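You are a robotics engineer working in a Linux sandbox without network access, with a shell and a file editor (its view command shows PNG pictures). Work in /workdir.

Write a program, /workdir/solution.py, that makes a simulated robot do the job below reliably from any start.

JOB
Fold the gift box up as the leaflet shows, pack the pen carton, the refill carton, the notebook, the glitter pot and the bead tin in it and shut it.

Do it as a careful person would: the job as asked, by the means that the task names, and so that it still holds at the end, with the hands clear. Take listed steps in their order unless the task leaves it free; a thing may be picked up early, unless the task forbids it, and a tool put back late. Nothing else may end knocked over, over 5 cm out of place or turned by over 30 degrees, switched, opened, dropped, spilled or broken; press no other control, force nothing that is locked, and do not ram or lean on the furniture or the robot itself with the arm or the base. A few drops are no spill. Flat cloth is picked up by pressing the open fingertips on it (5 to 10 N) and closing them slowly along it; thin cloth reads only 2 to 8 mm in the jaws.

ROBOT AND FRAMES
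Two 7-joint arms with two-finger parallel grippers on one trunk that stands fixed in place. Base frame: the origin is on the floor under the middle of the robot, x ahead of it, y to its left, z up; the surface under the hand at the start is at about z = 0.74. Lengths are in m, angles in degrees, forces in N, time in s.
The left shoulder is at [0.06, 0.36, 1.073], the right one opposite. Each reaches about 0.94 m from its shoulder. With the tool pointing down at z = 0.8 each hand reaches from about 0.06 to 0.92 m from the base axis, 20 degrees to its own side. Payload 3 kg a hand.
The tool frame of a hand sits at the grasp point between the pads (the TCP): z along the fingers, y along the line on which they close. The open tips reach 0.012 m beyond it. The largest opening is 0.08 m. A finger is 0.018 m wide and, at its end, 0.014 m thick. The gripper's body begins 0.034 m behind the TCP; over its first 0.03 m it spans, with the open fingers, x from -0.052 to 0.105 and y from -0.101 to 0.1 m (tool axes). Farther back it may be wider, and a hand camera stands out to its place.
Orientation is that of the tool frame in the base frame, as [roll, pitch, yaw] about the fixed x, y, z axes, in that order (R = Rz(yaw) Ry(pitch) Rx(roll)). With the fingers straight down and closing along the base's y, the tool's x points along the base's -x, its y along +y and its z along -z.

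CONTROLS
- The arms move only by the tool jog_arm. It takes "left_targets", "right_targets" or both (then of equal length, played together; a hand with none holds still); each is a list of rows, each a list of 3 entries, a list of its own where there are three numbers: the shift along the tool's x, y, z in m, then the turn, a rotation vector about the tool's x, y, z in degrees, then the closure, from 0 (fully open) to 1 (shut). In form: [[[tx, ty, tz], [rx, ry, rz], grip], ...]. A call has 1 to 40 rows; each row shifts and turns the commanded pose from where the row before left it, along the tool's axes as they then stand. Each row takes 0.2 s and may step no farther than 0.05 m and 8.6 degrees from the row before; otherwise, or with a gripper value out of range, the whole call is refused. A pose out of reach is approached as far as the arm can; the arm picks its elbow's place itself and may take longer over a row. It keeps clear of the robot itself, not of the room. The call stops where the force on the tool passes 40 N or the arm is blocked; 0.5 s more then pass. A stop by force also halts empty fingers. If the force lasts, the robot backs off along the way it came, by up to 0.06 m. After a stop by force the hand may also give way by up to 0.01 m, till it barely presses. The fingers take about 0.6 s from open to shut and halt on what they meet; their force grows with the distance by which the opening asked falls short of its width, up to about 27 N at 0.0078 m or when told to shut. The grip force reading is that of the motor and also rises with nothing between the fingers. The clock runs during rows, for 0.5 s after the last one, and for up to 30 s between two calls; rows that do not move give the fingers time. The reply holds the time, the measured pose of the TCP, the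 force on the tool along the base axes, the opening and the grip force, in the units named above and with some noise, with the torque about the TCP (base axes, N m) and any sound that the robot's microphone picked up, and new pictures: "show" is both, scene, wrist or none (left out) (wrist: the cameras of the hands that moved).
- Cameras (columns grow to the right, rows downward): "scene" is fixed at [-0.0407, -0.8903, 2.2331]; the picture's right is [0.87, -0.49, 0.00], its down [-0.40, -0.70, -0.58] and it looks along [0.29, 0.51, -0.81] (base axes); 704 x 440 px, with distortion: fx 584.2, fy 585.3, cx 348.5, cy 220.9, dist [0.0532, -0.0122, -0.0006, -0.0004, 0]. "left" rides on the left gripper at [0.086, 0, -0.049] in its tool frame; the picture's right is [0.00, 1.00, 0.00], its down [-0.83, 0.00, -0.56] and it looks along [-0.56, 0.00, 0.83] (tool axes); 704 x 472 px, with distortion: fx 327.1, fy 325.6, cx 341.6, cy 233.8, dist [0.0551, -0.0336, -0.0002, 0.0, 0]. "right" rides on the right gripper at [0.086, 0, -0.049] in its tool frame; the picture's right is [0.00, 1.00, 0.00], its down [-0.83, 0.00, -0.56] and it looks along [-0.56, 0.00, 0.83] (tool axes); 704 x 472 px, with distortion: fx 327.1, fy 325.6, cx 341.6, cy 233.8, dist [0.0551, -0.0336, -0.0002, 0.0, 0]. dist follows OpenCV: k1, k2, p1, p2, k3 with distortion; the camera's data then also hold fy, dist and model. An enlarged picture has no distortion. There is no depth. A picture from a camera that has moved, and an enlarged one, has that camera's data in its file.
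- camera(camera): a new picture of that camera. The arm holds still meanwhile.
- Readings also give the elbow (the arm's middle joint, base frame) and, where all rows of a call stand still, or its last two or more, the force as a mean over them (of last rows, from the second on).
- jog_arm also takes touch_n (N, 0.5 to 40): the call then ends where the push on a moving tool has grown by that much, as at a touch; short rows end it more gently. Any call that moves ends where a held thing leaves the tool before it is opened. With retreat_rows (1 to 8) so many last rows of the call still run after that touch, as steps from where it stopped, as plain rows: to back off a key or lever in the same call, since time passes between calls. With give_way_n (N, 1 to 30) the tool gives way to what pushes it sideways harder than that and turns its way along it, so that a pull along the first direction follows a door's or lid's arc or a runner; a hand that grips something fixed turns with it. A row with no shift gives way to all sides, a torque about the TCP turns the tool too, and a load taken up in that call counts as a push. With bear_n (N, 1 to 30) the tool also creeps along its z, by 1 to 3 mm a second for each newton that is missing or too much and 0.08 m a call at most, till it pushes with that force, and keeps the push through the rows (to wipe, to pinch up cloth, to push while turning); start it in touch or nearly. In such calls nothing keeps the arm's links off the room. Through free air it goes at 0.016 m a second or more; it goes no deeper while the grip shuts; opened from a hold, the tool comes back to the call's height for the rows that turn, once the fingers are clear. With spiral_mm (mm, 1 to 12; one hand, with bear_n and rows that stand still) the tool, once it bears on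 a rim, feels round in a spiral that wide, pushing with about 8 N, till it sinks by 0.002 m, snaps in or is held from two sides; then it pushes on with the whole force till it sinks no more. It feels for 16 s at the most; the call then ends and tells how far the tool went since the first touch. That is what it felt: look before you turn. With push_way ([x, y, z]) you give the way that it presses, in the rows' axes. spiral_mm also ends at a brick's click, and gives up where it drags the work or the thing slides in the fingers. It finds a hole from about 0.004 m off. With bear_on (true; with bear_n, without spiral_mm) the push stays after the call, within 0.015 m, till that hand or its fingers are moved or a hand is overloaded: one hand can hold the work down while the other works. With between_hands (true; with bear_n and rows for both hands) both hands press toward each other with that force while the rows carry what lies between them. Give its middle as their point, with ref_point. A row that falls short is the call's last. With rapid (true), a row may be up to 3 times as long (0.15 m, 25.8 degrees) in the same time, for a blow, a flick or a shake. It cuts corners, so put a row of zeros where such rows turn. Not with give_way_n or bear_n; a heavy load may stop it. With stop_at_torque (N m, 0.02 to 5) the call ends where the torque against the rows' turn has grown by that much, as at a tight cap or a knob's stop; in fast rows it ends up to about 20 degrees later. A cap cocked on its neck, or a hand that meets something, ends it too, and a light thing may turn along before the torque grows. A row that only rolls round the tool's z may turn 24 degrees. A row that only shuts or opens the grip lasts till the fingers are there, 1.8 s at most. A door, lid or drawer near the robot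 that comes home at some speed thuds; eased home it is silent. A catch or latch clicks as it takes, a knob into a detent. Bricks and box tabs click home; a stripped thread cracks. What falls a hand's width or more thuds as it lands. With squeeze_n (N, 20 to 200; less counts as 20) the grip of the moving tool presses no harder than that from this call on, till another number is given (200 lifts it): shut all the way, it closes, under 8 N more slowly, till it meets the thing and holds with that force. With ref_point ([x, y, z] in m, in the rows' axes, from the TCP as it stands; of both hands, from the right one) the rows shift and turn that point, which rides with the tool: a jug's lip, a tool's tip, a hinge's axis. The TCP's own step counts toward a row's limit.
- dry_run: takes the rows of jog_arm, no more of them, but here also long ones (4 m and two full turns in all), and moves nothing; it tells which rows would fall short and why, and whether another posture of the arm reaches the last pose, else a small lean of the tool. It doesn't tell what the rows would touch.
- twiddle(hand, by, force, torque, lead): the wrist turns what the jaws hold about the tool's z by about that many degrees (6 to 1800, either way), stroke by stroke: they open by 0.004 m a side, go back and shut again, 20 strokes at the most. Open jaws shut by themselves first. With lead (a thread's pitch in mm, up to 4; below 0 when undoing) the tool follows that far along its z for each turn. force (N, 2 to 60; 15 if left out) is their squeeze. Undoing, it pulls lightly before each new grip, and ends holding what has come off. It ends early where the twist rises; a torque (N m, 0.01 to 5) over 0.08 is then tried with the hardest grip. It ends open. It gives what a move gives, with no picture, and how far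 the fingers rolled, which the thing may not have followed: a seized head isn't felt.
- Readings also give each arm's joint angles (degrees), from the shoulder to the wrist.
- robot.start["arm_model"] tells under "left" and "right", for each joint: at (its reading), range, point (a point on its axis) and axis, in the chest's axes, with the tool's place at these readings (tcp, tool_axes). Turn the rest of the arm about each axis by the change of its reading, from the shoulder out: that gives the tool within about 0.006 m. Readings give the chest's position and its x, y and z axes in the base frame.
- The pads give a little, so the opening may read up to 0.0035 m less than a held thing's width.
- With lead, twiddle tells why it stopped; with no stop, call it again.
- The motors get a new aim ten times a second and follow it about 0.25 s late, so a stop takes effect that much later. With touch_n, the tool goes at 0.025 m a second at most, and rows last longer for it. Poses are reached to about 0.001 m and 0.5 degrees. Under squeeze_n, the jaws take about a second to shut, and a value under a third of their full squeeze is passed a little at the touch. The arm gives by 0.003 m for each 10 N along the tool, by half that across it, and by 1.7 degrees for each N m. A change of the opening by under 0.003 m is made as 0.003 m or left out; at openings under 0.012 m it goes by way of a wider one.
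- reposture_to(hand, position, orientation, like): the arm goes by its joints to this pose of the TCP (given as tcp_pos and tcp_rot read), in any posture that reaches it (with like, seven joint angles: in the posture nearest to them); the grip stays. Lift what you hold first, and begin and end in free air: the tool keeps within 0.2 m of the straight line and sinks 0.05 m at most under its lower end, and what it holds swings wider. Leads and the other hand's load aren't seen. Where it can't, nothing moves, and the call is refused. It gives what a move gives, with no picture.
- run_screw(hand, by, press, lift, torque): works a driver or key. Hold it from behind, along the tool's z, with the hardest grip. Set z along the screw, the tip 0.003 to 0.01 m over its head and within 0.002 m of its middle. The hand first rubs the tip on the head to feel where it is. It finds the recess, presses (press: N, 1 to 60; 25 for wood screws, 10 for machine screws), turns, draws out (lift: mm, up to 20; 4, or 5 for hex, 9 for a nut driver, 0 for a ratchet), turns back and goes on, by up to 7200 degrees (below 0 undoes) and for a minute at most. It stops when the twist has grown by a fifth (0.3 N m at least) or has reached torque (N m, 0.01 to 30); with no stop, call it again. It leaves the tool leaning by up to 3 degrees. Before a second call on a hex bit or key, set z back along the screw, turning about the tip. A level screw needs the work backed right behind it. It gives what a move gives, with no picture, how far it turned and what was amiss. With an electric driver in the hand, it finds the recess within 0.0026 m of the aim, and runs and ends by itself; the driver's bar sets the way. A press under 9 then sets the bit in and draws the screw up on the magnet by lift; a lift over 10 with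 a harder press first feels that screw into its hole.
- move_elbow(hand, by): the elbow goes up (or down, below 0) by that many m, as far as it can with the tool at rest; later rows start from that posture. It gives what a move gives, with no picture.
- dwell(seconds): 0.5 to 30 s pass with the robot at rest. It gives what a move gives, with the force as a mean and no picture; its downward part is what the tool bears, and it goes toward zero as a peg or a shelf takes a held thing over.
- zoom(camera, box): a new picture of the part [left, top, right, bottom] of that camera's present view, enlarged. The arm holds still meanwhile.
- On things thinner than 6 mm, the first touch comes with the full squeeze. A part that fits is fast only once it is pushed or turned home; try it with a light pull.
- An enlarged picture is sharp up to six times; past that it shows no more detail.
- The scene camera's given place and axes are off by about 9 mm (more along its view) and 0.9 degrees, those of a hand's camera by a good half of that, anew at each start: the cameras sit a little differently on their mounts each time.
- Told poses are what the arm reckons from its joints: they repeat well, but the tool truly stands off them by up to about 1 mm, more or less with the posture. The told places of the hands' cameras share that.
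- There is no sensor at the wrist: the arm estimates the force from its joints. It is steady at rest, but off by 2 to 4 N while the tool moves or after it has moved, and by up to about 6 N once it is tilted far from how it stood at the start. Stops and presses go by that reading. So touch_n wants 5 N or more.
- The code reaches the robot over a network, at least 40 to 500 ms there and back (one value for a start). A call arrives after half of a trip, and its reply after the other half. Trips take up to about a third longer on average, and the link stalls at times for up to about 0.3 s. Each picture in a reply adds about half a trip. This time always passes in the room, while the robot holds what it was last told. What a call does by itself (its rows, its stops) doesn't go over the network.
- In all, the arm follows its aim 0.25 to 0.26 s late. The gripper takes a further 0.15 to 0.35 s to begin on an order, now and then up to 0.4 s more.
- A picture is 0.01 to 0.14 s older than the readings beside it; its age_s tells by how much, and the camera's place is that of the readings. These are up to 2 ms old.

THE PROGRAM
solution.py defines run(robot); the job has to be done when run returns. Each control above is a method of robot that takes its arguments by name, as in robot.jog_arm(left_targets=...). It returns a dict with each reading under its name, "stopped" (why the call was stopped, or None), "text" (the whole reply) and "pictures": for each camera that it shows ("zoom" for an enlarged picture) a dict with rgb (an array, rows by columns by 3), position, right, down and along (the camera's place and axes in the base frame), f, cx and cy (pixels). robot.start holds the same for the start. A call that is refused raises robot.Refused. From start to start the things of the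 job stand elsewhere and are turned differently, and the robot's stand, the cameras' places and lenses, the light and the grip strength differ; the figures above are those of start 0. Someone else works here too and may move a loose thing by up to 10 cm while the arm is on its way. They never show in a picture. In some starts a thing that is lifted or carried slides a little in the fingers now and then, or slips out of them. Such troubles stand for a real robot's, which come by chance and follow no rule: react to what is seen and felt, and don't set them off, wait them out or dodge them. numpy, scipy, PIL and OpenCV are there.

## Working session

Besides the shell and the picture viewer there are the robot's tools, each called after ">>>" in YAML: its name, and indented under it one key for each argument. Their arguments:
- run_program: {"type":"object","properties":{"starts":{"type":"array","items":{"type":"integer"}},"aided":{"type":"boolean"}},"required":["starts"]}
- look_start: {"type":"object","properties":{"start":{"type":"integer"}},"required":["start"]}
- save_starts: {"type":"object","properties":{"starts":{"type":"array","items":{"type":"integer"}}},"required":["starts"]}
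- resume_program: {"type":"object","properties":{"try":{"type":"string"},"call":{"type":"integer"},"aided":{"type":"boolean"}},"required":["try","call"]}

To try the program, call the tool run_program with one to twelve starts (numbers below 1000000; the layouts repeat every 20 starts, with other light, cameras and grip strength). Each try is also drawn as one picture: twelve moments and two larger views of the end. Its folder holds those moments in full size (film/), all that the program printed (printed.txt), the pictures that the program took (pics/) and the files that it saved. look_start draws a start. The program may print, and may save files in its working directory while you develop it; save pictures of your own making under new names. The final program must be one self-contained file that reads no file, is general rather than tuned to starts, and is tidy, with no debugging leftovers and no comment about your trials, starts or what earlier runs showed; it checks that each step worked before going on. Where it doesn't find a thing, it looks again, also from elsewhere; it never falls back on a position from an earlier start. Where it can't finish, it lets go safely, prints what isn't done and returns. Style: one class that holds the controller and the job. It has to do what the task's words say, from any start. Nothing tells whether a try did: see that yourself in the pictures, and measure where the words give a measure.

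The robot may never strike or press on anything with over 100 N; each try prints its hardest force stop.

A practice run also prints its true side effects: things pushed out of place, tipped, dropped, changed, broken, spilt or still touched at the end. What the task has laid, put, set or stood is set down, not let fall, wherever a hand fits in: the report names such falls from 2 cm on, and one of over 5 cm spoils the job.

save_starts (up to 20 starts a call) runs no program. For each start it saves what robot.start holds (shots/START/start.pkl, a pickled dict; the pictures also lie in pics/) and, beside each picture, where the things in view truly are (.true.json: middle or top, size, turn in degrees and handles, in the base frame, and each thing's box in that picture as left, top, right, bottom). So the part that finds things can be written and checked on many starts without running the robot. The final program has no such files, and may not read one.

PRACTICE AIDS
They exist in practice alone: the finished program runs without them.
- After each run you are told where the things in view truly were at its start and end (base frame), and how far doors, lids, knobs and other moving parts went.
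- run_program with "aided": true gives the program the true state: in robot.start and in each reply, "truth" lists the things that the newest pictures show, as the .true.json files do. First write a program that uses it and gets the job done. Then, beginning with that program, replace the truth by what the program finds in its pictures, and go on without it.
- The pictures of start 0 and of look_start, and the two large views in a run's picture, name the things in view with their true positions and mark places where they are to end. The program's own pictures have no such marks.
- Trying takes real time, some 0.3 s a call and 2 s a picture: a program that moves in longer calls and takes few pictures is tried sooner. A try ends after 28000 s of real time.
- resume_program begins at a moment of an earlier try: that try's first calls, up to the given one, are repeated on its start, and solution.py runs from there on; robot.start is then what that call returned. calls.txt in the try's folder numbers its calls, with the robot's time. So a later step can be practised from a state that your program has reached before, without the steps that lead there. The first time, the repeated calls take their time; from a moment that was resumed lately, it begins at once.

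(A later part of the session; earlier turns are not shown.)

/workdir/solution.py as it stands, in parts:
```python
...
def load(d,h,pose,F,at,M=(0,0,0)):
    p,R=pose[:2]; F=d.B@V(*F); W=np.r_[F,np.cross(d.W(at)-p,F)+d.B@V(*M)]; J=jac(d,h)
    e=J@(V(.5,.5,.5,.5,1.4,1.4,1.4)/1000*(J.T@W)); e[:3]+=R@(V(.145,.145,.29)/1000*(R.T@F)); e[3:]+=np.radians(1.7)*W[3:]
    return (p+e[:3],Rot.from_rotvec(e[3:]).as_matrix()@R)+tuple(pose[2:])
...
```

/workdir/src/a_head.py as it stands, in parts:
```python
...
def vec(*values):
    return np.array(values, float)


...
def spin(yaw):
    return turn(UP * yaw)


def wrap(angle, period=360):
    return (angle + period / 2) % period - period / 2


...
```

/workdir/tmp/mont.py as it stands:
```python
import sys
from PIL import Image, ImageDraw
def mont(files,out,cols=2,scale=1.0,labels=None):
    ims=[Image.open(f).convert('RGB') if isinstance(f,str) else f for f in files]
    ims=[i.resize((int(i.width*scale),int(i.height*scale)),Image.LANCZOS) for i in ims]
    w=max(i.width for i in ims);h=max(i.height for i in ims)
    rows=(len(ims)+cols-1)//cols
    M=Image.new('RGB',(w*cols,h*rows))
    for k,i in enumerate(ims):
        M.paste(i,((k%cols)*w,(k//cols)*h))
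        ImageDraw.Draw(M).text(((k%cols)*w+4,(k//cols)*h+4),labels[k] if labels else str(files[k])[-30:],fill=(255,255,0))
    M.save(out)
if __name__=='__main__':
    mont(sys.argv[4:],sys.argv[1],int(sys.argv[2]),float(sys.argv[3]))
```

```bash
cd /workdir; cat dev/off.py; echo ------; cat tmp/t3.py; echo ------; sed -n '/^def main/,$p' solution.py; echo -----; ls runs | tail -20; ls runs/085_start20 runs/083_start8; cat dev/kin.py
```

```text
import json,glob,sys,time
from PIL import Image
src=open('/workdir/src/a_head.py').read()+"\nclass G:\n    def __init__(s): s.mount={h:np.zeros(6) for h in HANDS}; s.angle={n:0. for n in PANELS}\n"+open('/workdir/src/c_see.py').read()
import os
if os.path.exists('/workdir/src/d_find.py'): src+=open('/workdir/src/d_find.py').read()
exec(src); np.set_printoptions(precision=2,suppress=True,linewidth=200)
def pic(f,width=80):
    k=json.load(open(f.replace('.png','.json'))); k['rgb']=np.array(Image.open(f).convert('RGB'))
    A=np.array([k['right'],k['down'],k['along']]).T; C=np.array([[0,1,0],[-.827,0,-.562],[-.562,0,.827]]).T; R=A@C.T
    return G.develop('left' if 'left' in f.split('/')[-1] else 'right',k,(1000*np.array(k['position'])-TABLE*UP-R@vec(86,0,-49),R),width)
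def draw(g,v,cuts=False,k=1):
    im=cv2.resize(v.picture['rgb'],None,fx=k,fy=k,interpolation=cv2.INTER_CUBIC); e=g.outline(v,cuts=cuts); sh,w=g.snap(e,1.5)
    for p,q in zip(e.uv,w): cv2.circle(im,tuple(int(x) for x in np.round((p+.5)*k-.5)),1,(0,160,0) if q>.4 else (0,0,255),-1)
    return im
def sheet(ims,cols,f='/workdir/tmp/m.png',k=1):
    ims=ims+[ims[0]*0]*(-len(ims)%cols); im=np.vstack([np.hstack(ims[i:i+cols]) for i in range(0,len(ims),cols)])
    Image.fromarray(cv2.resize(im,None,fx=k,fy=k,interpolation=cv2.INTER_AREA)).save(f)
------
exec(open('dev/off.py').read()); import pickle
out={}
for s in (20,21,24,29,31,33,34,35,39):
    T=json.load(open(f'runs/085_start{s}/truth.json')); b=T['gift box']; tr=vec(b['centre'][0]*1000,b['centre'][1]*1000,wrap(b['yaw']+180))
    fs=sorted(f for f in glob.glob(f'runs/085_start{s}/pics/*.png') if 'scene' not in f); V=[pic(f) for f in fs]
    g=G(); g.box=tr+vec(3,-4,1); g.fit(V[2:4],reaches=(14,8,5)); g.fit(V[2:-1],mounts=HANDS,reaches=(14,8,4,2.5,2.5)); out[s]=(g.box,g.mount)
    print(s,'box err in box',(g.box-tr)@spin(tr[2]),np.array([g.agreement([v])[1] for v in V]))
    t=time.time(); sc=g.find_room(V[:-1]); o=T['order board']; l=T.get('gift box leaflet') or {20:dict(centre=[.886,-.069],yaw=-95)}.get(s,dict(centre=[0,0],yaw=-90))
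    foot=vec(*l['centre'][:2])*1000-96.5*along(l['yaw']+90)
    print('  ',np.array(sc),'edge',g.table_edge,'board',(g.board[:2]-vec(*o['centre'][:2])*1000).round(),wrap(g.board[2]-o['yaw']-90,180),'leaf',g.leaflet,(g.leaflet[:2]-foot)@spin(l['yaw']+90)[:2,:2],g.leaflet[2]-l['yaw']-90,'%.1f'%(time.time()-t))
    t=time.time(); print('   ',end='')
    for n in ITEMS:
        sc,p=g.find_item(n,V[-1],g.board,160,18); it=T[n]
        print('%.2f'%sc,(p[:2]-vec(*it['centre'][:2])*1000).round(1),round(wrap(p[2]-it['yaw'],90)) if ITEMS[n][0][0]>50 else '',end=' | ')
    print('%.1f'%(time.time()-t))
pickle.dump(out,open('tmp/cal.pkl','wb'))
------
def main(robot):
    d=Dev(robot); T=d.T
    def over(c,tilt=34.2):
        R=DOWN@ry(tilt); return (V(*c)-R@V(.086,0,-.049),R,0.)
    up={h:(V(min(d.cmd[h][0][0],.55),d.cmd[h][0][1],1.12),d.cmd[h][1]) for h in SH}
    d.move(left=[up['left'],over((.47,.25,1.2))],right=[up['right'],over((.47,-.17,1.25))],v=0.25,show='wrist'); d.truthframe()
    park={'left':(V(.4,.36,1.0),DOWN),'right':(V(.42,-.48,1.0),DOWN)}
    travel(d,'left',park['left']+(0.,),z=1.05)
    for h,y in(('right',-120),('left',50)):
        p=d.W((0,y,0)); az=np.degrees(np.arctan2(*(p-SH[h])[1::-1]))
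        for q,z in((85,110),(0,200),(-85,110)):
            travel(d,h,(d.W((0,y,z+12)),tool(U(az+180+SG[h]*q)),0.),z=0.86); d.cam(h)
        travel(d,h,park[h]+(0.,),z=0.9)
    b=T['order board']['centre']
    d.move(left=[over((b[0],b[1],1.03))],show='wrist')
    json.dump(T,open('truth.json','w'))
-----
074_start8
075_start8
076_start8
077_start8
078_start8
079_start8
080_start8
081_start8
082_start8
083_start8
084_start8
085_start20
085_start21
085_start24
085_start29
085_start31
085_start33
085_start34
085_start35
085_start39
runs/083_start8:
calls.txt
film
film.png
pics
printed.txt
solution.py

runs/085_start20:
calls.txt
film
film.png
pics
printed.txt
solution.py
truth.json
def fk(m,q):
    P=np.array(m['point']); A=np.array(m['axis']); A/=np.linalg.norm(A,axis=1)[:,None]; t=np.array(m['tcp']); T=np.array(m['tool'])
    for i in range(7):
        R=Rot.from_rotvec(A[i]*np.radians(q[i]-m['at'][i])).as_matrix()
        P[i+1:]=(P[i+1:]-P[i])@R.T+P[i]; A[i+1:]=A[i+1:]@R.T; t=R@(t-P[i])+P[i]; T=R@T
    return t+V(0,0,1.073),T,np.vstack([np.cross(A,t-P).T,A.T]),P+V(0,0,1.073)
def ik(m,p,R,q3=0,q7=None):
    lo,hi=np.array(m['range']).T; best=None
    for s7 in ((-150,-50,50,150) if q7 is None else (q7,)):
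        q=np.array(m['at'],float); q[2]=q3; q[6]=np.clip(s7,lo[6],hi[6]); q[1]=30; q[3]=90; q[5]=60
        for k in range(60):
            t,T,J,P=fk(m,q); e=np.r_[p-t,Rot.from_matrix(R@T.T).as_rotvec()*0.3]; J[3:]*=0.3; J[:,2]=0
            if np.linalg.norm(e)<2e-4: break
            dq=np.degrees(J.T@np.linalg.solve(J@J.T+1e-3*np.eye(6),e)); q=np.clip(q+dq*min(1,20/abs(dq).max()),lo+2,hi-2)
        c=(round(np.linalg.norm(e),3),-min(q[6]-lo[6],hi[6]-q[6]))
        if best is None or c<best[0]: best=(c,q)
    return best[1],best[0][0]
```

View /workdir/start0/pics/000_scene.png

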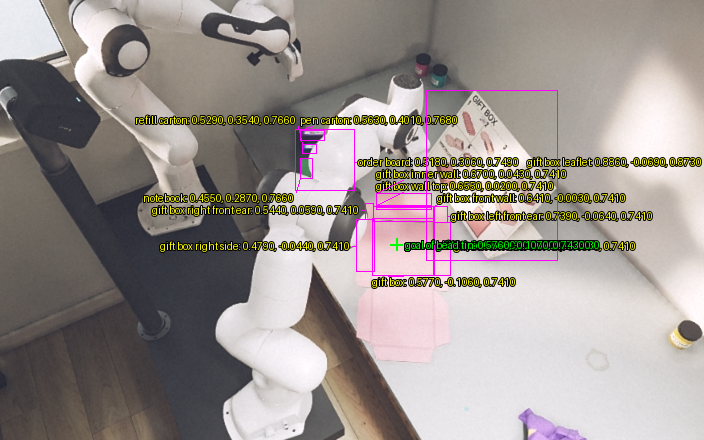

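```bash
cd /workdir; ls shots/0 shots/0/pics; cat > tmp/lay.py <<'EOF'
exec(open('dev/off.py').read())
L={}
for s in range(20):
    T={}
    for f in glob.glob(f'shots/{s}/pics/*.true.json'):
        j=json.load(open(f))
        for x in (j if isinstance(j,list) else j.get('things',j)): T[x['name']]=x
    L[s]=T
    b=T.get('gift box'); 
    if not b: print(s,'nobox'); continue
    tr=vec(b['centre'][0]*1000,b['centre'][1]*1000,wrap(b['yaw']+180))
    def loc(n):
        if n not in T: return None
        p=(vec(*T[n]['centre'][:2],0)*1000-vec(*tr[:2],0))@spin(tr[2]); return int(p[0]),int(p[1]),int(wrap(T[n]['yaw']-tr[2]+90,180))
    print(s,tr,'board',loc('order board'),'leaf',loc('gift box leaflet'), 'boardW',T.get('order board',{}).get('centre'))
json.dump(L,open('tmp/layouts.json','w'))
EOF
python3 tmp/lay.py; for r in 076 077 078 079; do echo == $r; sed -n '/^def main/,$p' runs/${r}_start8/solution.py; cat runs/${r}_start8/printed.txt | cut -c1-220 | head -30; done
```

```text
shots/0:
pics
start.pkl

shots/0/pics:
000_left.json
000_left.png
000_left.true.json
000_right.json
000_right.png
000_right.true.json
000_scene.json
000_scene.png
000_scene.true.json
0 [ 577. -106.  -32.] board (-268, 318, -84) leaf (242, 195, 27) boardW [0.518, 0.306, 0.749]
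1 [ 478. -153.    0.] board (-46, 372, 7) leaf (235, -59, -3) boardW [0.432, 0.219, 0.749]
2 [554. -27. -14.] board (-110, 335, 44) leaf None boardW [0.528, 0.325, 0.749]
3 [ 533. -169.   -6.] board (29, 401, 17) leaf (310, 30, 4) boardW [0.604, 0.227, 0.749]
4 [ 477. -219.   20.] board (121, 350, 9) leaf (372, 40, -33) boardW [0.471, 0.152, 0.749]
5 [ 570. -150.  -14.] board (-124, 452, 54) leaf None boardW [0.559, 0.319, 0.749]
6 [ 492. -172.   16.] board (223, 385, -84) leaf None boardW [0.601, 0.26, 0.749]
7 [ 591. -209.   -8.] board (-129, 463, 58) leaf None boardW [0.527, 0.268, 0.749]
8 [ 529. -111.  -16.] board (-208, 392, 84) leaf (273, 134, 4) boardW [0.437, 0.324, 0.749]
9 [523. -38.  21.] board (81, 367, -23) leaf None boardW [0.468, 0.334, 0.749]
10 [ 576. -201.   -2.] board (-4, 446, -77) leaf (325, 11, 2) boardW [0.587, 0.245, 0.749]
11 [559. -73.  11.] board None leaf None boardW None
12 [ 646. -117.  -22.] board None leaf None boardW None
13 [584. -45. -32.] board None leaf None boardW None
14 [ 666. -146.   -9.] board (-18, 397, 9) leaf None boardW [0.71, 0.249, 0.749]
15 [ 410. -128.   12.] board (194, 288, -3) leaf (262, -147, -7) boardW [0.54, 0.195, 0.749]
16 [ 465. -149.   -7.] board (23, 387, 9) leaf None boardW [0.536, 0.233, 0.749]
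17 [ 554. -162.   17.] board (69, 443, 55) leaf (324, 7, -10) boardW [0.491, 0.283, 0.749]
18 [ 600. -156.  -17.] board None leaf None boardW None
19 [ 360. -163.    6.] board (214, 325, 2) leaf (326, -159, 0) boardW [0.539, 0.183, 0.749]
== 076
def main(robot):
    d=Dev(robot,(0.524,-0.111,-18.2))
    d.move(right=[place(d,'right',(0,-74,70),tool((0,-1)))],v=0.05); rest(d,'right',190); d.cam('left'); d.truthframe()
    at=(0,30);dx,dy,dyaw=-10,60,14
    hold(d,'left',at,(0,1),F=12); p,R=d.cmd['left']; d.state()
    for k in np.arange(1,9)/8:
        Q=rz(dyaw*k); r=d.move(left=[(d.o+d.B@V(dx,dy,0)/1000*k+Q@(p-d.o),Q@R)],v=0.06,w=15,show='wrist'); d.state(); print(d.L(d.T['gift box']['centre']).round(),d.T['gift box']['yaw'],d.last['left_moment'])
        if r['stopped']: break
 hold 10 [ 1.  1. 11.] n 6 t 279.4 l tip [ 0.3 30.3  3.3] F [ 1.9  0.4 11.3] w 0.0792 r tip [  -1.8 -190.1   96.7] F [-0.1  1.6 -0.5] w 0.0799
 n 7 t 280.2 l tip [-2.6 35.6  3.5] F [ 2.3 -5.7 11.5] w 0.0797 r tip [  -1.8 -190.2   96.7] F [-0.1  1.7 -0.2] w 0.0799
[-1.  3.  1.] 162.0 [0.18, 0.18, -0.01]
 n 8 t 281.1 l tip [-4.9 41.9  3.2] F [ 1.5 -5.1 12.8] w 0.0795 r tip [  -1.8 -190.2   96.7] F [-0.1  1.7 -0.3] w 0.0799
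[-1.  7.  1.] 163.0 [0.01, 0.17, 0.01]
 n 9 t 282.2 l tip [-7.6 49.5  3.5] F [ 0.  -3.  12.3] w 0.0794 r tip [  -1.9 -190.1   96.7] F [-0.   1.8 -0.1] w 0.0799
[-3. 12.  1.] 163.0 [0.04, 0.05, -0.17]
 n 10 t 283.1 l tip [-9.4 56.8  3.4] F [ 0.6 -4.8 10.3] w 0.0794 r tip [  -1.8 -190.3   96.7] F [-0.2  1.8 -0.1] w 0.0799
[-3. 16.  1.] 164.0 [-0.08, 0.15, 0.03]
 n 11 t 284.0 l tip [-11.2  64.4   3.6] F [ 2.9 -4.8 12.9] w 0.0795 r tip [  -1.8 -190.2   96.7] F [-0.2  1.7 -0.2] w 0.0799
[-4. 21.  1.] 164.0 [-0.01, -0.01, -0.06]
 n 12 t 284.9 l tip [-13.4  72.4   3.6] F [ 2.5 -6.4 10.8] w 0.0794 r tip [  -1.8 -190.3   96.6] F [-0.   1.8 -0.1] w 0.0799
[-4. 26.  1.] 165.0 [0.14, 0.12, -0.09]
 n 13 t 285.9 l tip [-15.3  78.9   3.4] F [ 0.7 -5.9 12.8] w 0.0794 r tip [  -1.8 -190.2   96.7] F [-0.1  1.9  0. ] w 0.0799
[-5. 30.  1.] 165.0 [0.04, -0.01, -0.05]
 n 14 t 286.8 l tip [-18.1  85.6   3.4] F [ 2.7 -4.8 12.9] w 0.0792 r tip [  -1.8 -190.2   96.7] F [-0.4  1.9 -0.1] w 0.0799
[-7. 35.  1.] 166.0 [0.11, 0.23, -0.02]
== 077
def main(robot):
    d=Dev(robot,(0.524,-0.111,-18.2))
    d.move(right=[place(d,'right',(0,-74,70),tool((0,-1)))],v=0.05); rest(d,'right',190); d.cam('left'); d.truthframe()
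    for z,F,dy,dyaw,v in((12,0,30,8,0.06),(3.2,6,30,0,0.03),(3.2,6,-30,0,0.06),(3.2,11,30,0,0.06),(3.2,11,-30,0,0.06),(3.2,11,0,10,0.06),(3.2,11,40,0,0.1)):
        P=lambda z,F=0:place(d,'left',(0,0,z),tool((0,1)),w=80,F=(0,0,-F))
        travel(d,'left',P(14),z=0.76 if z<10 else 0.835); d.move(left=[P(z),P(z,F)],v=0.02); p,R=d.cmd['left']; Q=rz(dyaw)
        r=d.move(left=[(d.o+d.B@V(0,dy,0)/1000+Q@(p-d.o),Q@R)],v=v,w=15,show='wrist'); print(z,F,dy,dyaw,v,d.tip('left').round(1),force(d,'left').round(),d.L(d.T['gift box']['centre']).round(),d.T['gift box']['yaw']); d.truthframe()
    for k in range(3):
        rest(d,'right',240); travel(d,'right',place(d,'right',(-41,-128,15),tool((0,-1),(0,-12)),w=50),z=0.815); print(d.tip('right').round(),force(d,'right').round())
12 0 30 8 0.06 [-0.5 30.2 11.7] [ 2.  0. -1.] [0. 0. 1.] 162.0
3.2 6 30 0 0.03 [-0.3 28.7  3.4] [ 1. -4.  7.] [ 0. 15.  1.] 162.0
  call 12 stopped in row 2 (left hand):  at 40 N 
3.2 6 -30 0 0.06 [ 1.2 -3.6  3.5] [-0.  1.  2.] [ 0. -1.  1.] 162.0
3.2 11 30 0 0.06 [-1.1 26.5  3.4] [-2. -5. 13.] [ 0. 16.  1.] 162.0
3.2 11 -30 0 0.06 [ -1.  -28.    3.4] [ 0.  5. 13.] [ -1. -20.   1.] 163.0
3.2 11 0 10 0.06 [-0.7 -1.4  3.5] [-0.  0. 12.] [ 0. -1.  1.] 163.0
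  call 24 stopped in row 2 (left hand):  at 40 N 
3.2 11 40 0 0.1 [-1.1  4.9  3.5] [ 0. -1. -0.] [-1.  5.  1.] 163.0
  call 26 stopped in row 4 (right hand):  at 40 N 
[ -44. -130.    5.] [-2.  1.  4.]
[ -42. -129.   15.] [-1.  2.  0.]
[ -42. -128.   16.] [-0.  1. -1.]
== 078
def main(robot):
    d=Dev(robot,(0.524,-0.111,-18.2))
    d.move(right=[place(d,'right',(0,-74,70),tool((0,-1)))],v=0.05); rest(d,'right',190); d.cam('left'); d.truthframe()
    drag(d,-10,60,14); hold(d,'left',(0,50),(0,1),F=18)
    for sx in(-1,1): ear(d,'right',sx,-1,skip=7)
    travel(d,'right',place(d,'right',(40,-330,90),tool((0,-1))),v=0.12); unhold(d,70); print('n',d.n)
    wing(d,1); wing(d,-1); flap(d); unhold(d,70); d.snap('end',(0,-120,20),0.35)
 dragged [ 0. -1.  0.] 0.0
 hold 14 [ 4. -0. 17.]  call 13 stopped in row 5 (right hand):  at 40 N 
right back ear [(86.1, 90.0, [-1.0, -9.0, 0.0]), (117.6, 90.0, [4.0, 2.0, -13.0])] -> 79.7
left back ear [(78.7, 88.8, [0.0, -0.0, -0.0]), (108.8, 88.8, [1.0, -1.0, -2.0])] -> 79.0
n 23
left lid wing hold 10 [ 1. -1. 31.] z0 0.8 z 0.9 u 0.3 f 8.2 rest 12.9 [ 1. -1.] [-20.  31.  22. 126.  12.  26. -93.]
 hold 11 [ 2.  0. 29.] top 132.2 [6.8 1.7] [0, 0] rest 77.2 [1. 0.] 0
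right lid wing hold 10 [ 3. -1. 28.] z0 0.7 z 0.8 u 1.8 f 11.5 rest 9.8 [-2.  1.] [-63.  25.  53. 161. -36.   6. -66.]
 hold 7 [ 3. -1. 30.] top 130.3 [1.6 2.2] [0, 0] rest 75.7 [-1.  1.] 0
lid flap hold 11 [ 0. -1. 29.] z0 0.8 z 1.0 u -0.7 f 7.9 rest 13.2 [1. 1.] [ 10.  21. -18. 153. -38. -11.  43.]
 top 151.1 [ 2. -3.  2.] rest 87.5 n 84
end n 88 box [0. 0. 2.] 0.0 tilt 0 {'lid flap': 87.5, 'left back ear': 78.9, 'left lid wing': 77.2, 'right back ear': 79.4, 'right lid wing': 75.7, 'left side': 88.8, 'right side': 89.8, 'wall top': 81.0}
== 079
def main(robot):
    d=Dev(robot,(0.531,-0.053,-4)); d.cam('left'); d.truthframe(); d.state(); print(d.last['right_joint angles'])
    mv=d.move
    def slow(right,**o):
        for q in d.path('right',right,o.get('v',.2),o.get('w',40)):
            r=mv(right=[q],v=1,w=90); print(d.L(q[0]).round(),d.L(d.meas('right')[0]).round(),force(d,'right').round(),np.round(d.last['right_joint angles']),d.last['time_s'])
        raise Quit
    d.move=slow
    ear(d,'right',-1,-1,skip=7)
 n 1 t 292.7 l tip [ 0.6 50.2  3.3] F [ 3.3  2.4 18.7] w 0.0797 r tip [ -26.7 -107.1    5.3] F [-4.9 -9.5 13.1] w 0.0491
[6.8, 28.8, 16.5, 140.0, 16.5, 7.8, -79.6]
[ -27. -109.   46.] [ -28. -106.   41.] [ 0.  1. -2.] [  6.  25.  18. 141.  16.  12. -80.] 293.8
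[ -27. -109.   75.] [ -27. -107.   70.] [ 1.  1. -2.] [  5.  20.  19. 142.  17.  16. -79.] 294.7
[ -41. -130.   75.] [ -41. -127.   70.] [-0.  1. -2.] [ -1.  18.  23. 146.  20.  14. -86.] 295.6
[ -41. -130.   75.] [ -41. -127.   70.] [-0.  1. -1.] [ -1.  18.  23. 146.  20.  14. -86.] 296.4
[ -41. -130.   63.] [ -41. -127.   57.] [1. 2. 0.] [ -0.  20.  22. 146.  20.  12. -86.] 297.2
[ -41. -130.   51.] [ -41. -128.   46.] [-1.  1. -2.] [ -0.  22.  22. 145.  19.  11. -87.] 298.1
[ -41. -130.   39.] [ -42. -127.   33.] [-1.  0. -1.] [  0.  25.  22. 144.  19.   9. -87.] 298.9
[ -41. -130.   27.] [ -42. -127.   22.] [0. 2. 0.] [  0.  27.  21. 144.  19.   7. -87.] 299.8
```

```bash
cd /workdir; grep -l "click" runs/*/printed.txt; for r in $(grep -l "click" runs/*/printed.txt | tail -3); do d=$(dirname $r); echo == $d; sed -n '/^def main/,$p' $d/solution.py; cut -c1-230 $r | head -24; done; for r in 080 081 082 083 084; do echo == $r; sed -n '/^def main/,$p' runs/${r}_start8/solution.py; cut -c1-200 runs/${r}_start8/printed.txt | head -24; done
```

```text
runs/064_start8/printed.txt
== runs/064_start8
def main(robot):
    d=Dev(robot,(0.524,-0.111,-18.2)); h='left'; d.grip[h]=1.; d.cam('left'); d.truthframe(); A=Pad(d,h,(0,96.5),(0,1),(-1,0)); F0=0
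    M=lambda u,z,w,F=None:A((u,z),F,w=w,y=0)
    def mv(way,tag,**o):
        r=d.move(**{h:way},show='wrist',**o)
        print(' |',tag,fw(d)[:3],A.uz(0).round(1),A.f(F0),d.last[h+'_width'],d.last[h+'_finger_force'],snd(r))
    for u,z in((-3,18),(-3,14),(-3,10),(-3,6),(-3,2),(-3,-2)): mv([M(u,z,0)]*2,z,v=0.02)
    mv([M(-3,6,0)]+[M(-3,6,30)]*3,'open'); mv([M(-3,70,30)]*3,'up')
    print(d.last['text'][-300:])
 | 18 [89.9, 71.2, 108.9] [-2.9 20.8] [-2.5  0.4] 0.0092 16.3 []
 | 14 [89.9, 71.2, 108.9] [-2.9 20.8] [-0.9  9.5] 0.0092 16.5 []
 | 10 [89.7, 77.3, 103.0] [-2.8 20.1] [-0.2 16.8] 0.0094 17.1 []
 | 6 [89.7, 81.1, 99.3] [-2.8 18.2] [-0.2 20. ] 0.0094 17.5 ['heard: click, click']
 | 2 [89.7, 81.1, 99.3] [-2.8 14. ] [ 0.9 21.5] 0.0094 16.4 []
 | -2 [89.8, 81.5, 99.0] [-2.9 10.6] [ 1.3 21.3] 0.0092 16.6 []
 | open [89.5, 81.0, 98.0] [-3.  7.] [-0.   0.3] 0.0302 0.1 []
 | up [89.5, 81.0, 98.0] [-2.9 71.3] [0.3 0.6] 0.0302 0.0 []
nger_force: 0.1
right_joint angles: [13.5, 27.5, 6.4, 139.3, -12.2, 13.8, -40.6]
right_elbow: [0.27, -0.3001, 1.3161]
left joints allow a turn about the tool's z of: [260.0, -130.0]
chest position: [-0.0006, 0.0001, 1.073]
chest axes: [[1.0, 0.0, 0.0006], [0.0, 1.0, -0.0002], [-0.0006, 0.0002, 1.0]]
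== 080
def main(robot):
    d=Dev(robot,(0.533,-0.013,-5)); d.cam('left'); d.truthframe()
    hold(d,'left',(0,50),(0,1),F=18)
    for sx in(-1,1): ear(d,'right',sx,-1,skip=7)
    lidup(d); unhold(d,70); print('n',d.n); close(d)
 hold 15 [ 1. -1. 18.]right back ear [(96.9, 89.8, [-0.0, 2.0, -0.0]), (166.3, 89.8, [1.0, -0.0, 0.0])] -> 97.1
left back ear [(96.0, 88.8, [1.0, -0.0, 2.0]), (166.7, 88.7, [-0.0, -2.0, 1.0])] -> 97.3
 | lift 17 [26.0, 22.0, 88.2, 75.7, 77.1] [  -0. -246.  174.] [-1.6 -0.5  2.9] [0. 0.]
 | free 19 [6.4, 6.2, 87.7, 75.6, 77.1] [  -0. -300.  125.] [-0.5  0.2  0.6] [0. 0.]
 | up 21 [85.1, 24.0, 87.7, 75.6, 77.1] [  1. -55. 199.] [-0.3 -1.8 -1.4] [0. 0.]
 | back 23 [36.7, 9.3, 87.7, 75.6, 77.1] [   1. -285.  116.] [-1.2 -1.3 -0.6] [0. 0.]
n 25
[ 1.  2. 14.] [ 0.1 89.8 56.9]
 | 32 28 [90.8, 31.5, 87.7, 75.6, 77.1] [  1. -18. 184.] [ 0.5 -0.2  0.7] [-1. -0.]
 | 48 29 [91.0, 41.9, 87.7, 72.6, 76.2] [  1.  15. 170.] [ -8.8 -16.3  34.4] [-0.  1.]
  call 30 stopped in row 2 (right hand):  at 53 N 
 | 60 30 [91.1, 41.4, 87.7, 72.7, 75.9] [  4.  17. 172.] [ 0.7 -2.5  5.2] [2. 2.]
== 081
def main(robot):
    d=Dev(robot,(0.533,-0.013,-5)); d.cam('left'); d.truthframe()
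    # left camera looks at the near side from -X
    R=tool((-1,0),(-20,0)); travel(d,'left',place(d,'left',V(-130,20,90),R),z=0.9)
    lean=lambda t:np.interp(t,[8,50,90,130,180],[10,35,40,25,0]); F0=force(d,'right')
    S=lambda tb,tl,**k:lidpush(d,tb,tl,min(lean(tb+tl),179-tb-tl),**k)
    lmv(d,[S(t,np.interp(t,[35,50],[9,20])) for t in np.arange(35,88,4)]+[S(90,t) for t in(24,28)],'28',F0,v=0.1)
    for t in (32,36,39,42):
        lmv(d,[S(90,t)],t,F0,v=0.03); d.zoomat('scene',d.W((-90,-70,60)),0.08); d.angles()
 | 28 3 [80.3, 16.8, None, 75.6, 77.1] [ -0. -28. 192.] [-0.4 -0.6 -0.7] [ 1. 67.]
 | 32 4 [83.1, 17.2, None, 75.6, 77.1] [ -0. -19. 186.] [-0.3 -0.5 -0.8] [ 1. 67.]
 n 6 box [ 1. 67.  1.] 0.0 tilt 0 {'lid': 17.2, 'right lid wing': 75.6, 'right side': 89.7, 'left lid wing': 77.1, 'right back ear': 96.9, 'back wall': 83.1, 'left back ear': 97.1, 'wall top': 81.0, '
 | 36 7 [86.1, 17.8, None, 75.6, 77.1] [  0.  -9. 180.] [-0.1 -0.1 -0.6] [ 1. 67.]
 n 8 box [ 1. 67.  2.] 0.0 tilt 0 {'lid': 17.8, 'right lid wing': 75.6, 'right side': 89.7, 'left lid wing': 77.1, 'right back ear': 96.9, 'back wall': 86.2, 'left back ear': 97.1, 'wall top': 81.0, '
 | 39 9 [88.6, 17.8, None, 75.6, 77.1] [ -0.  -2. 175.] [0.3 0.1 0.5] [ 1. 67.]
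 n 10 box [ 1. 67.  1.] 0.0 tilt 0 {'lid': 17.8, 'right lid wing': 75.6, 'right side': 89.7, 'left lid wing': 77.1, 'right back ear': 96.9, 'back wall': 88.6, 'left back ear': 97.1, 'left side': 88.8,
 | 42 11 [90.7, 18.4, None, 75.6, 77.1] [  0.   4. 170.] [-1.   0.2 -0.6] [ 1. 67.]
 n 12 box [ 1. 67.  1.] 0.0 tilt 0 {'lid': 18.4, 'right lid wing': 75.6, 'right side': 89.7, 'left lid wing': 77.1, 'right back ear': 96.9, 'back wall': 90.7, 'left back ear': 97.1, 'left side': 88.8,
== 082
def main(robot):
    d=Dev(robot,(0.533,-0.013,-5)); d.cam('left'); d.truthframe()
    R=tool((0,1),(0,40)); P=lambda z,F=None,y=97:place(d,'left',V(0,y,z),R,(9,0,12),80,F)
    travel(d,'left',P(60),z=0.86); G0=force(d,'left'); d.move(left=[P(51),P(51,(0,0,-14))],v=0.02)
    lean=lambda t:np.interp(t,[8,50,90,130,180],[10,35,40,25,0]); F0=force(d,'right')
    S=lambda tb,tl,**k:lidpush(d,tb,tl,min(lean(tb+tl),179-tb-tl),**k)
    lmv(d,[S(t,np.interp(t,[35,50],[9,20])) for t in np.arange(35,88,4)]+[S(90,t) for t in(24,28)],'28',F0,v=0.1)
    for t in (32,36,39,42,44):
        lmv(d,[S(90,t)],t,F0,v=0.03); d.zoomat('scene',d.W((-90,-70,60)),0.08); d.zoomat('left',d.W((-90,-70,60)),0.05); d.angles()
 | 28 4 [90.8, 26.5, 87.7, 75.6, 77.1] [ -0. -29. 192.] [ 0.3 -1.8  0.4] [1. 0.]
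 | 32 5 [90.8, 30.6, 87.7, 75.6, 77.1] [ -0. -19. 187.] [ 0.9 -1.3  0.2] [1. 0.]
 n 8 box [1. 0. 2.] 0.0 tilt 0 {'wall top': 81.1, 'inner wall': 98.0, 'front wall': 89.5, 'lid flap': 87.7, 'lid': 30.8, 'right lid wing': 75.6, 'left lid wing': 77.1, 'right side': 89.7, 'left side':
 | 36 9 [90.8, 34.8, 87.7, 75.6, 77.1] [ -1. -10. 180.] [0.3 0.  0.9] [1. 0.]
 n 11 box [1. 0. 2.] 0.0 tilt 0 {'wall top': 81.1, 'inner wall': 98.0, 'front wall': 89.5, 'lid flap': 87.7, 'lid': 34.8, 'right lid wing': 75.6, 'left lid wing': 77.1, 'right side': 89.7, 'left side'
 | 39 12 [90.8, 37.9, 87.7, 75.6, 77.1] [ -0.  -2. 175.] [-0.1 -1.8  0.1] [1. 0.]
 n 14 box [1. 0. 2.] 0.0 tilt 0 {'wall top': 81.1, 'inner wall': 98.0, 'front wall': 89.5, 'lid flap': 87.7, 'lid': 37.9, 'right lid wing': 75.6, 'left lid wing': 77.1, 'right side': 89.7, 'left side'
 | 42 15 [90.8, 40.9, 87.7, 75.6, 77.1] [ -0.   5. 170.] [ 0.1 -2.   0.5] [1. 0.]
 n 17 box [1. 0. 2.] 0.0 tilt 0 {'wall top': 81.1, 'inner wall': 98.0, 'front wall': 89.5, 'lid flap': 87.7, 'lid': 40.9, 'right lid wing': 75.6, 'left lid wing': 77.1, 'right side': 89.7, 'left side'
 | 44 18 [90.8, 41.6, 87.7, 73.7, 76.9] [ -0.   7. 169.] [-1.3 -5.2  7.5] [1. 0.]
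 n 20 box [1. 0. 2.] 0.0 tilt 1 {'wall top': 81.1, 'inner wall': 98.0, 'front wall': 89.5, 'lid flap': 87.7, 'lid': 41.6, 'right lid wing': 73.0, 'left lid wing': 76.8, 'right side': 88.7, 'left side'
== 083
def main(robot):
    d=Dev(robot,(0.533,-0.013,-5)); d.cam('left'); d.truthframe()
    wing(d,1,153); wing(d,-1,153); flap(d,112); unhold(d,70); print('n',d.n)
    hold(d,'left',(0,50),(0,1),F=18)
    for sx in(-1,1): ear(d,'right',sx,-1,skip=7)
    lidup(d,f=ang(d,'lid flap')); unhold(d,70); print('n',d.n); close(d)
left lid wing hold 24 [-1.  0. 32.] z0 0.8 z 0.7 u 0.0 f 7.3 rest 15.2 [1. 0.] [-20.  30.  22. 127.  12.  25. -93.]
 hold 25 [ 2. -2. 30.] top 155.1 [4.2 3. ] [0, 0] rest 91.3 [0. 0.] 0
right lid wing hold 25 [ 0. -2. 32.] z0 0.7 z 0.7 u 0.1 f 9.5 rest 14.0 [-2.  1.] [-63.  26.  52. 161. -38.   6. -65.]
 hold 25 [ 1. -2. 30.] top 156.8 [4.8 2.9] [0, 0] rest 92.1 [-1. -0.] 0
lid flap hold 25 [ 4. -2. 28.] z0 1.0 z 0.9 u -0.3 f 8.6 rest 12.6 [0. 0.] [  7.  21. -15. 152. -38. -10.  41.]
 top 117.2 [ 1. -5. -0.] rest 67.2 n 62
n 64
 hold 14 [ 2.  1. 20.]right back ear [(95.2, 89.8, [-0.0, -2.0, -0.0]), (164.9, 89.8, [0.0, -1.0, -0.0])] -> 96.2
left back ear [(95.4, 88.8, [0.0, -0.0, -2.0]), (168.6, 88.7, [-0.0, 0.0, -1.0])] -> 98.5
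 | lift 80 [28.1, 19.3, 68.1, 92.0, 91.2] [   0. -254.  177.] [-0.9 -2.1  2.6] [0. 0.]
 | free 82 [7.5, 5.0, 67.3, 92.0, 91.2] [   1. -323.  126.] [-0.4  0.3  0. ] [0. 0.]
 | up 84 [87.4, 20.4, 67.1, 92.0, 91.2] [  2. -57. 200.] [ 0.7 -0.4 -0.9] [0. 0.]
 | back 86 [37.6, 7.6, None, 92.0, 91.2] [   1. -284.  116.] [ 0.   1.1 -1.6] [0. 0.]
n 88
[ 1.  0. 12.] [-0.5 91.1 56. ]
 | 32 91 [90.8, 31.1, 67.1, 91.9, 91.2] [  3. -18. 185.] [1.1 0.2 1.8] [-0.  1.]
 | 48 92 [90.8, 47.8, 67.1, 91.9, 91.2] [  2.  18. 157.] [0.6 0.1 2.5] [0. 0.]
 | 60 93 [90.4, 59.0, 53.8, 91.9, 91.2] [  4.  34. 132.] [ -1.5 -12.7   9.6] [ 1. -1.]
 | 72 94 [90.7, 71.8, None, 91.9, 91.2] [  3.  50. 101.] [ 0.2 -4.5  6.4] [ 0. -5.]
 | 80 95 [90.7, 80.1, 1.6, 91.9, 91.2] [ 3. 56. 79.] [-0.8 -5.7  8. ] [  1. -18.]
 | 89 97 [90.8, 87.8, 9.7, 91.9, 91.2] [ 2. 60. 56.] [-2.4 -2.5 10.5] [  1. -16.]
 | 91 98 [88.9, 91.8, -53.3, 91.9, 91.2] [ 3. 59. 49.] [-1.2 -5.4 17. ] [  1. -15.]
 | off 100 [87.0, 88.8, -11.1, 91.9, 91.1] [ 2. 60. 65.] [-1.   1.7  2.2] [  1. -14.]
 | off 101 [84.8, 72.3, -9.6, 91.9, 91.1] [  2.  60. 130.] [-0.3  0.2  0.4] [-0. -9.]
== 084
def main(robot):
    d=Dev(robot,(0.533,-0.013,-5)); d.cam('left'); d.truthframe(); d.cam('scene'); d.cam('right')
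    close2(d,67)
 | 28 7 [90.8, 27.4, 67.1, 91.9, None] [  0. -62. 170.] [ 1.4 -2.3 -1.3] [ 0. -1.]
 | 50 8 [90.7, 50.1, None, None, None] [ -0. -72.  77.] [ 1.4 -0.9 -0.2] [-1. -1.]
 | 73 10 [90.7, 71.2, None, 91.9, None] [ -0. -62.  54.] [ 0.9 -0.2 -0.4] [-1. 10.]
 | tuck 12 [89.9, 74.6, 101.6, 91.9, 91.2] [-1. 89. 68.] [-0.1  2.3  1.7] [-1. -1.]
[ 0.7 -2.4 -1. ]
 n 13 box [-1. -0.  1.] 0.0 tilt 0 {'wall top': 81.1, 'lid flap': 92.4, 'front wall': 89.5, 'back wall': 88.1, 'lid': 84.7, 'left lid wing': 91.2, 'right lid wing': 91.9, 'right side': 89.7}
[-1.1  6.3  1.9] [ 0.6 -4.7  1. ]
 | away 14 [87.1, 85.8, 90.9, 91.9, 91.2] [ -0. 154.  90.] [ 0.6 -0.5  0.3] [-1.  3.]
 | 84 15 [87.2, 89.2, 89.4, 91.9, 91.2] [ -1. -59.  46.] [-0.2 -1.1 -0.1] [-2.  3.]
 | 87 16 [87.4, 92.3, 87.3, 91.9, 91.2] [ -1. -59.  44.] [ 1.1 -1.   1. ] [-2.  3.]
 | 90 17 [88.2, 93.8, 86.1, 91.9, 91.2] [ -1. -59.  42.] [-0.6 -1.4  1.8] [-2.  3.]
 | 92 18 [89.0, 93.1, 87.0, 91.9, 91.2] [ -0. -58.  43.] [-2.7 -1.8  7. ] [-2.  3.]
 | off 20 [87.6, 94.5, 85.3, 91.9, 91.2] [ -0. -64.  50.] [ 0.  -0.3 -0.9] [-2.  3.]
 | off 21 [87.6, 94.5, 85.3, 91.9, 91.2] [ -0. -64. 129.] [ 0.5  0.5 -0.6] [-2.  3.]
end n 25 box [-2.  3.  1.] 0.0 tilt 0 {'wall top': 81.1, 'front wall': 89.5, 'inner wall': 97.9, 'lid flap': 85.3, 'lid': 94.5, 'right front ear': 89.6, 'back wall': 87.6, 'right back ear': 90.2, 'lef
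```

```bash
cd /workdir; for r in 061 062 063; do echo == $r; sed -n '/^def main/,$p' runs/${r}_start8/solution.py; cut -c1-200 runs/${r}_start8/printed.txt | head -30; done; python3 - <<'EOF'
import pickle
s=pickle.load(open('shots/0/start.pkl','rb'))
print([k for k in s]); m=s['arm_model']; print(m.keys()); print({k:v for k,v in m['left'].items()}); print(s['text'][-600:])
EOF
```

```text
== 061
def main(robot):
    d=Dev(robot,(0.526,-0.112,-19)); frame(d)
    roll(d,'left',(-1,0),19.5)
    rest(d,'left'); d.move(right=[place(d,'right',(0,-74,70),tool((0,-1)))],v=0.05); rest(d,'right'); d.cam('left'); d.angles()
 | up [86.3, 6.6, 5.7, 81.3, None, 88.8, 88.8] [37.7 86.2] [0.4 1.8] 0.0477 []
 | free [47.2, 1.4, 1.4, 81.3, 81.1, None, 79.8] [123.3  80.4] [-0.3  1.1] 0.048 []
 | over [47.1, 1.4, 1.4, 81.3, 81.1, None, 79.8] [99.  67.8] [-1.8  1.6] 0.048 []
 | on [51.3, 1.8, 1.6, 81.0, 80.9, None, 80.1] [87.6 66.3] [2.5 7.1] 0.0477 []
 | c [76.5, 14.6, 13.9, 80.4, None, 86.6, 86.5] [29.2 88. ] [1.3 9.4] 0.0484 []
 | d [84.8, 64.5, 14.5, 82.7, None, 94.1, 94.4] [-13.9  66.9] [-1.7  4.3] 0.0482 []
 | e [81.6, 87.5, 24.7, 90.0, None, 89.9, 89.1] [-13.   42.7] [-5.1  5.9] 0.0489 []
 | f [86.5, 87.4, 42.6, 90.0, None, 89.4, 89.4] [-12.6  31.2] [-0.6  5.1] 0.04 []
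 | g [89.4, 97.2, 59.9, 90.0, None, 89.6, 89.6] [-8.1 20.1] [-4.4  4.6] 0.0246 []
 | h [88.7, 96.4, 62.8, 90.0, None, 89.5, 89.5] [-8.5 18.6] [-9.5  9.5] 0.0213 []
 | i [88.7, 93.2, 67.1, 90.0, None, 89.5, 89.5] [-8.2 18.7] [-8.1 10. ] 0.0203 []
 | j [88.0, 87.6, 63.8, 90.0, None, 89.5, 89.5] [-9.  20.4] [-5.   2.3] 0.0304 []
 | k [50.2, 53.0, 36.6, 90.0, None, 87.2, 83.2] [-3.3 69.9] [-1.2  1. ] 0.0298 []
 n 20 box [-3. -2.  1.] 0.0 tilt 0 {'wall top': 52.9, 'inner wall': 36.5, 'front wall': 49.8, 'right back ear': 79.5, 'left back ear': 78.9, 'left front ear': 83.1, 'right front ear': 83.4}
== 062
def main(robot):
    d=Dev(robot,(0.526,-0.112,-19)); h='left'; d.cam('left'); d.truthframe(); A=Pad(d,h,(0,96.5),(0,1),(-1,0)); F0=0
    M=lambda u,z,w,F=None:A((u,z),F,w=w,y=0)
    def mv(way,tag,**o):
        r=d.move(**{h:way},show='wrist',**o)
        print(' |',tag,fw(d)[:3],A.uz(0).round(1),A.f(F0),d.last[h+'_width'],d.last[h+'_finger_force'],snd(r))
    d.zoomat('left',d.W((-50,76,3)),0.025); d.zoomat('left',d.W((-80,85,20)),0.04)
    for z in(19,21,23,25,27): mv([M(-8,z,0)]*2,z,v=0.02)
    d.zoomat('left',d.W((-50,76,3)),0.025)
    print(d.last['text'][-600:])
 | 19 [88.7, 92.4, 68.3] [-7.9 18.8] [-9.1  6.1] 0.0202 20.4 []
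 | 21 [88.8, 91.9, 69.0] [-7.7 18.8] [-8.8  4.6] 0.0202 19.5 []
 | 23 [88.6, 88.0, 74.9] [-6.7 19.2] [-7.5 -1.4] 0.019 17.4 []
 | 25 [89.8, 73.3, 96.8] [-4.8 20.6] [-4.7  2.2] 0.0141 21.8 []
 | 27 [90.0, 71.0, 101.3] [-4.3 20.7] [-3.1 -1.8] 0.0132 15.7 []
3.70 times; it has an f, cx and cy of its own
== 063
def main(robot):
    d=Dev(robot,(0.525,-0.112,-18.5)); h='left'; d.cam('left'); d.truthframe(); A=Pad(d,h,(0,96.5),(0,1),(-1,0)); F0=0
    M=lambda u,z,w,F=None:A((u,z),F,w=w,y=0)
    def mv(way,tag,**o):
        r=d.move(**{h:way},show='wrist',**o)
        print(' |',tag,fw(d)[:3],A.uz(0).round(1),A.f(F0),d.last[h+'_width'],d.last[h+'_finger_force'],snd(r))
    for u,z in((-4,24),(-3,24),(-3,26),(-3,28),(-3,22)): mv([M(u,z,0)]*2,z,v=0.02)
    mv([M(-3,21,24)]*3,'open'); mv([M(-3,12,24)]*2,'down'); mv([M(-3,12,0)]*4,'low')
    d.zoomat('left',d.W((-50,86,3)),0.025)
    mv([M(-3,12,30)]*3,'open'); mv([M(-3,70,30)]*3,'up')
 | 24 [90.0, 70.2, 109.8] [-2.6 22.9] [-1.3 -4.9] 0.0092 16.2 []
 | 24 [90.0, 70.3, 109.8] [-2.6 22.8] [-1.3 -4.7] 0.0092 16.7 []
 | 26 [90.0, 70.2, 109.9] [-2.7 23.9] [-1.8 -6.4] 0.0092 16.7 []
 | 28 [90.0, 70.0, 110.1] [-2.7 25.5] [-3.6 -7.3] 0.0092 16.3 []
 | 22 [89.9, 71.0, 109.1] [-2.3 21.5] [ 0.  -3.7] 0.0092 16.4 []
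 | open [89.7, 69.8, 108.2] [-2.3 21.8] [ 0.6 -0.4] 0.0242 0.1 []
 | down [89.7, 69.7, 108.2] [-2. 13.] [0.8 0.6] 0.0242 0.1 []
 | low [90.0, 69.5, 110.6] [-2.  13.5] [-3.4  0. ] 0.0091 21.9 []
 | open [88.5, 67.2, 97.2] [-2.6 12.9] [-2.8  1.6] 0.0305 0.9 []
 | up [51.8, 51.5, 64.2] [-1.8 71.6] [ 0.3 -0.5] 0.0301 0.1 []
['stopped', 'text', 'time_s', 'left_tcp_pos', 'left_tcp_rot', 'left_wrist_force', 'left_moment', 'left_width', 'left_finger_force', 'left_joint angles', 'left_elbow', 'right_tcp_pos', 'right_tcp_rot', 'right_wrist_force', 'right_moment', 'right_width', 'right_finger_force', 'right_joint angles', 'right_elbow', 'chest position', 'chest axes', 'pictures', 'arm_model']
dict_keys(['left', 'right'])
{'at': [-13.81, -20.45, 0.92, 143.05, 0.55, 57.43, -13.31], 'range': [[-164.0, 164.0], [-99.0, 99.0], [-164.0, 164.0], [6.0, 174.0], [-164.0, 164.0], [-33.0, 179.0], [-209.0, 119.0]], 'point': [[0.06, 0.36, 0.0], [0.06, 0.36, 0.0], [-0.0472, 0.3336, 0.2961], [0.0281, 0.3508, 0.3249], [0.3866, 0.434, 0.1875], [0.3866, 0.434, 0.1875], [0.4722, 0.4539, 0.0805]], 'axis': [[0.0, 0.0, -1.0], [-0.2387, 0.9711, 0.0], [0.3393, 0.0834, -0.937], [-0.2241, 0.9746, 0.0056], [-0.8203, -0.1917, 0.5388], [-0.2291, 0.9734, -0.0025], [-0.0001, 0.0025, 1.0]], 'slides': [False, False, False, False, False, False, False], 'tcp': [0.4722, 0.4537, -0.0195], 'tool_axes': [[-1.0, 0.0011, -0.0001], [0.0011, 1.0, -0.0025], [0.0001, -0.0025, -1.0]]}
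9.9]
left_wrist_force: [0.0, 0.0, 0.0]
left_moment: [0.0, 0.0, 0.0]
left_width: 0.0799
left_finger_force: 0.1
left_joint angles: [-13.8, -20.5, 0.9, 143.1, 0.5, 57.4, -13.3]
left_elbow: [0.0279, 0.351, 1.398]
right_tcp_pos: [0.6009, -0.0041, 1.0146]
right_tcp_rot: [-180.0, 0.0, -180.0]
right_wrist_force: [0.0, 0.0, 0.0]
right_moment: [0.0, 0.0, 0.0]
right_width: 0.0799
right_finger_force: 0.0
right_joint angles: [29.2, 20.1, 4.7, 99.9, -1.9, 60.1, 34.5]
right_elbow: [0.219, -0.264, 1.3421]
chest position: [0.0001, -0.0001, 1.0731]
chest axes: [[1.0, 0.0, 0.0], [0.0, 1.0, 0.0], [0.0, 0.0, 1.0]]
```

```bash
cd /workdir; ls tmp | head -80; ls runs/*/pics/*zoom* | head -5; ls tmp/*leaf* pics | head
```

```text
cal.pkl
fit.py
fit2.py
fit3.py
k1.py
lay.py
layouts.json
m.png
mont.py
n.png
r.py
r2.py
run.py
t.py
t1.py
t2.py
t3.py
runs/002_start2/pics/001_zoom.json
runs/002_start2/pics/001_zoom.png
runs/002_start2/pics/002_zoom.json
runs/002_start2/pics/002_zoom.png
runs/002_start2/pics/003_zoom.json
pics:ls: cannot access 'tmp/*leaf*': No such file or directory
```

```bash
cd /workdir; ls runs/002_start2/pics runs/003_start*/pics 2>/dev/null | head -30; python3 tmp/mont.py tmp/m.png 2 0.9 $(ls runs/002_start2/pics/*zoom.png | head -4)
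```

```text
runs/002_start2/pics:
000_left.json
000_left.png
000_right.json
000_right.png
000_scene.json
000_scene.png
001_zoom.json
001_zoom.png
002_zoom.json
002_zoom.png
003_zoom.json
003_zoom.png
004_zoom.json
004_zoom.png
005_zoom.json
005_zoom.png
006_zoom.json
006_zoom.png

runs/003_start3/pics:
000_left.json
000_left.png
000_right.json
000_right.png
000_scene.json
000_scene.png
002_right.json
002_right.png
004_right.json
```

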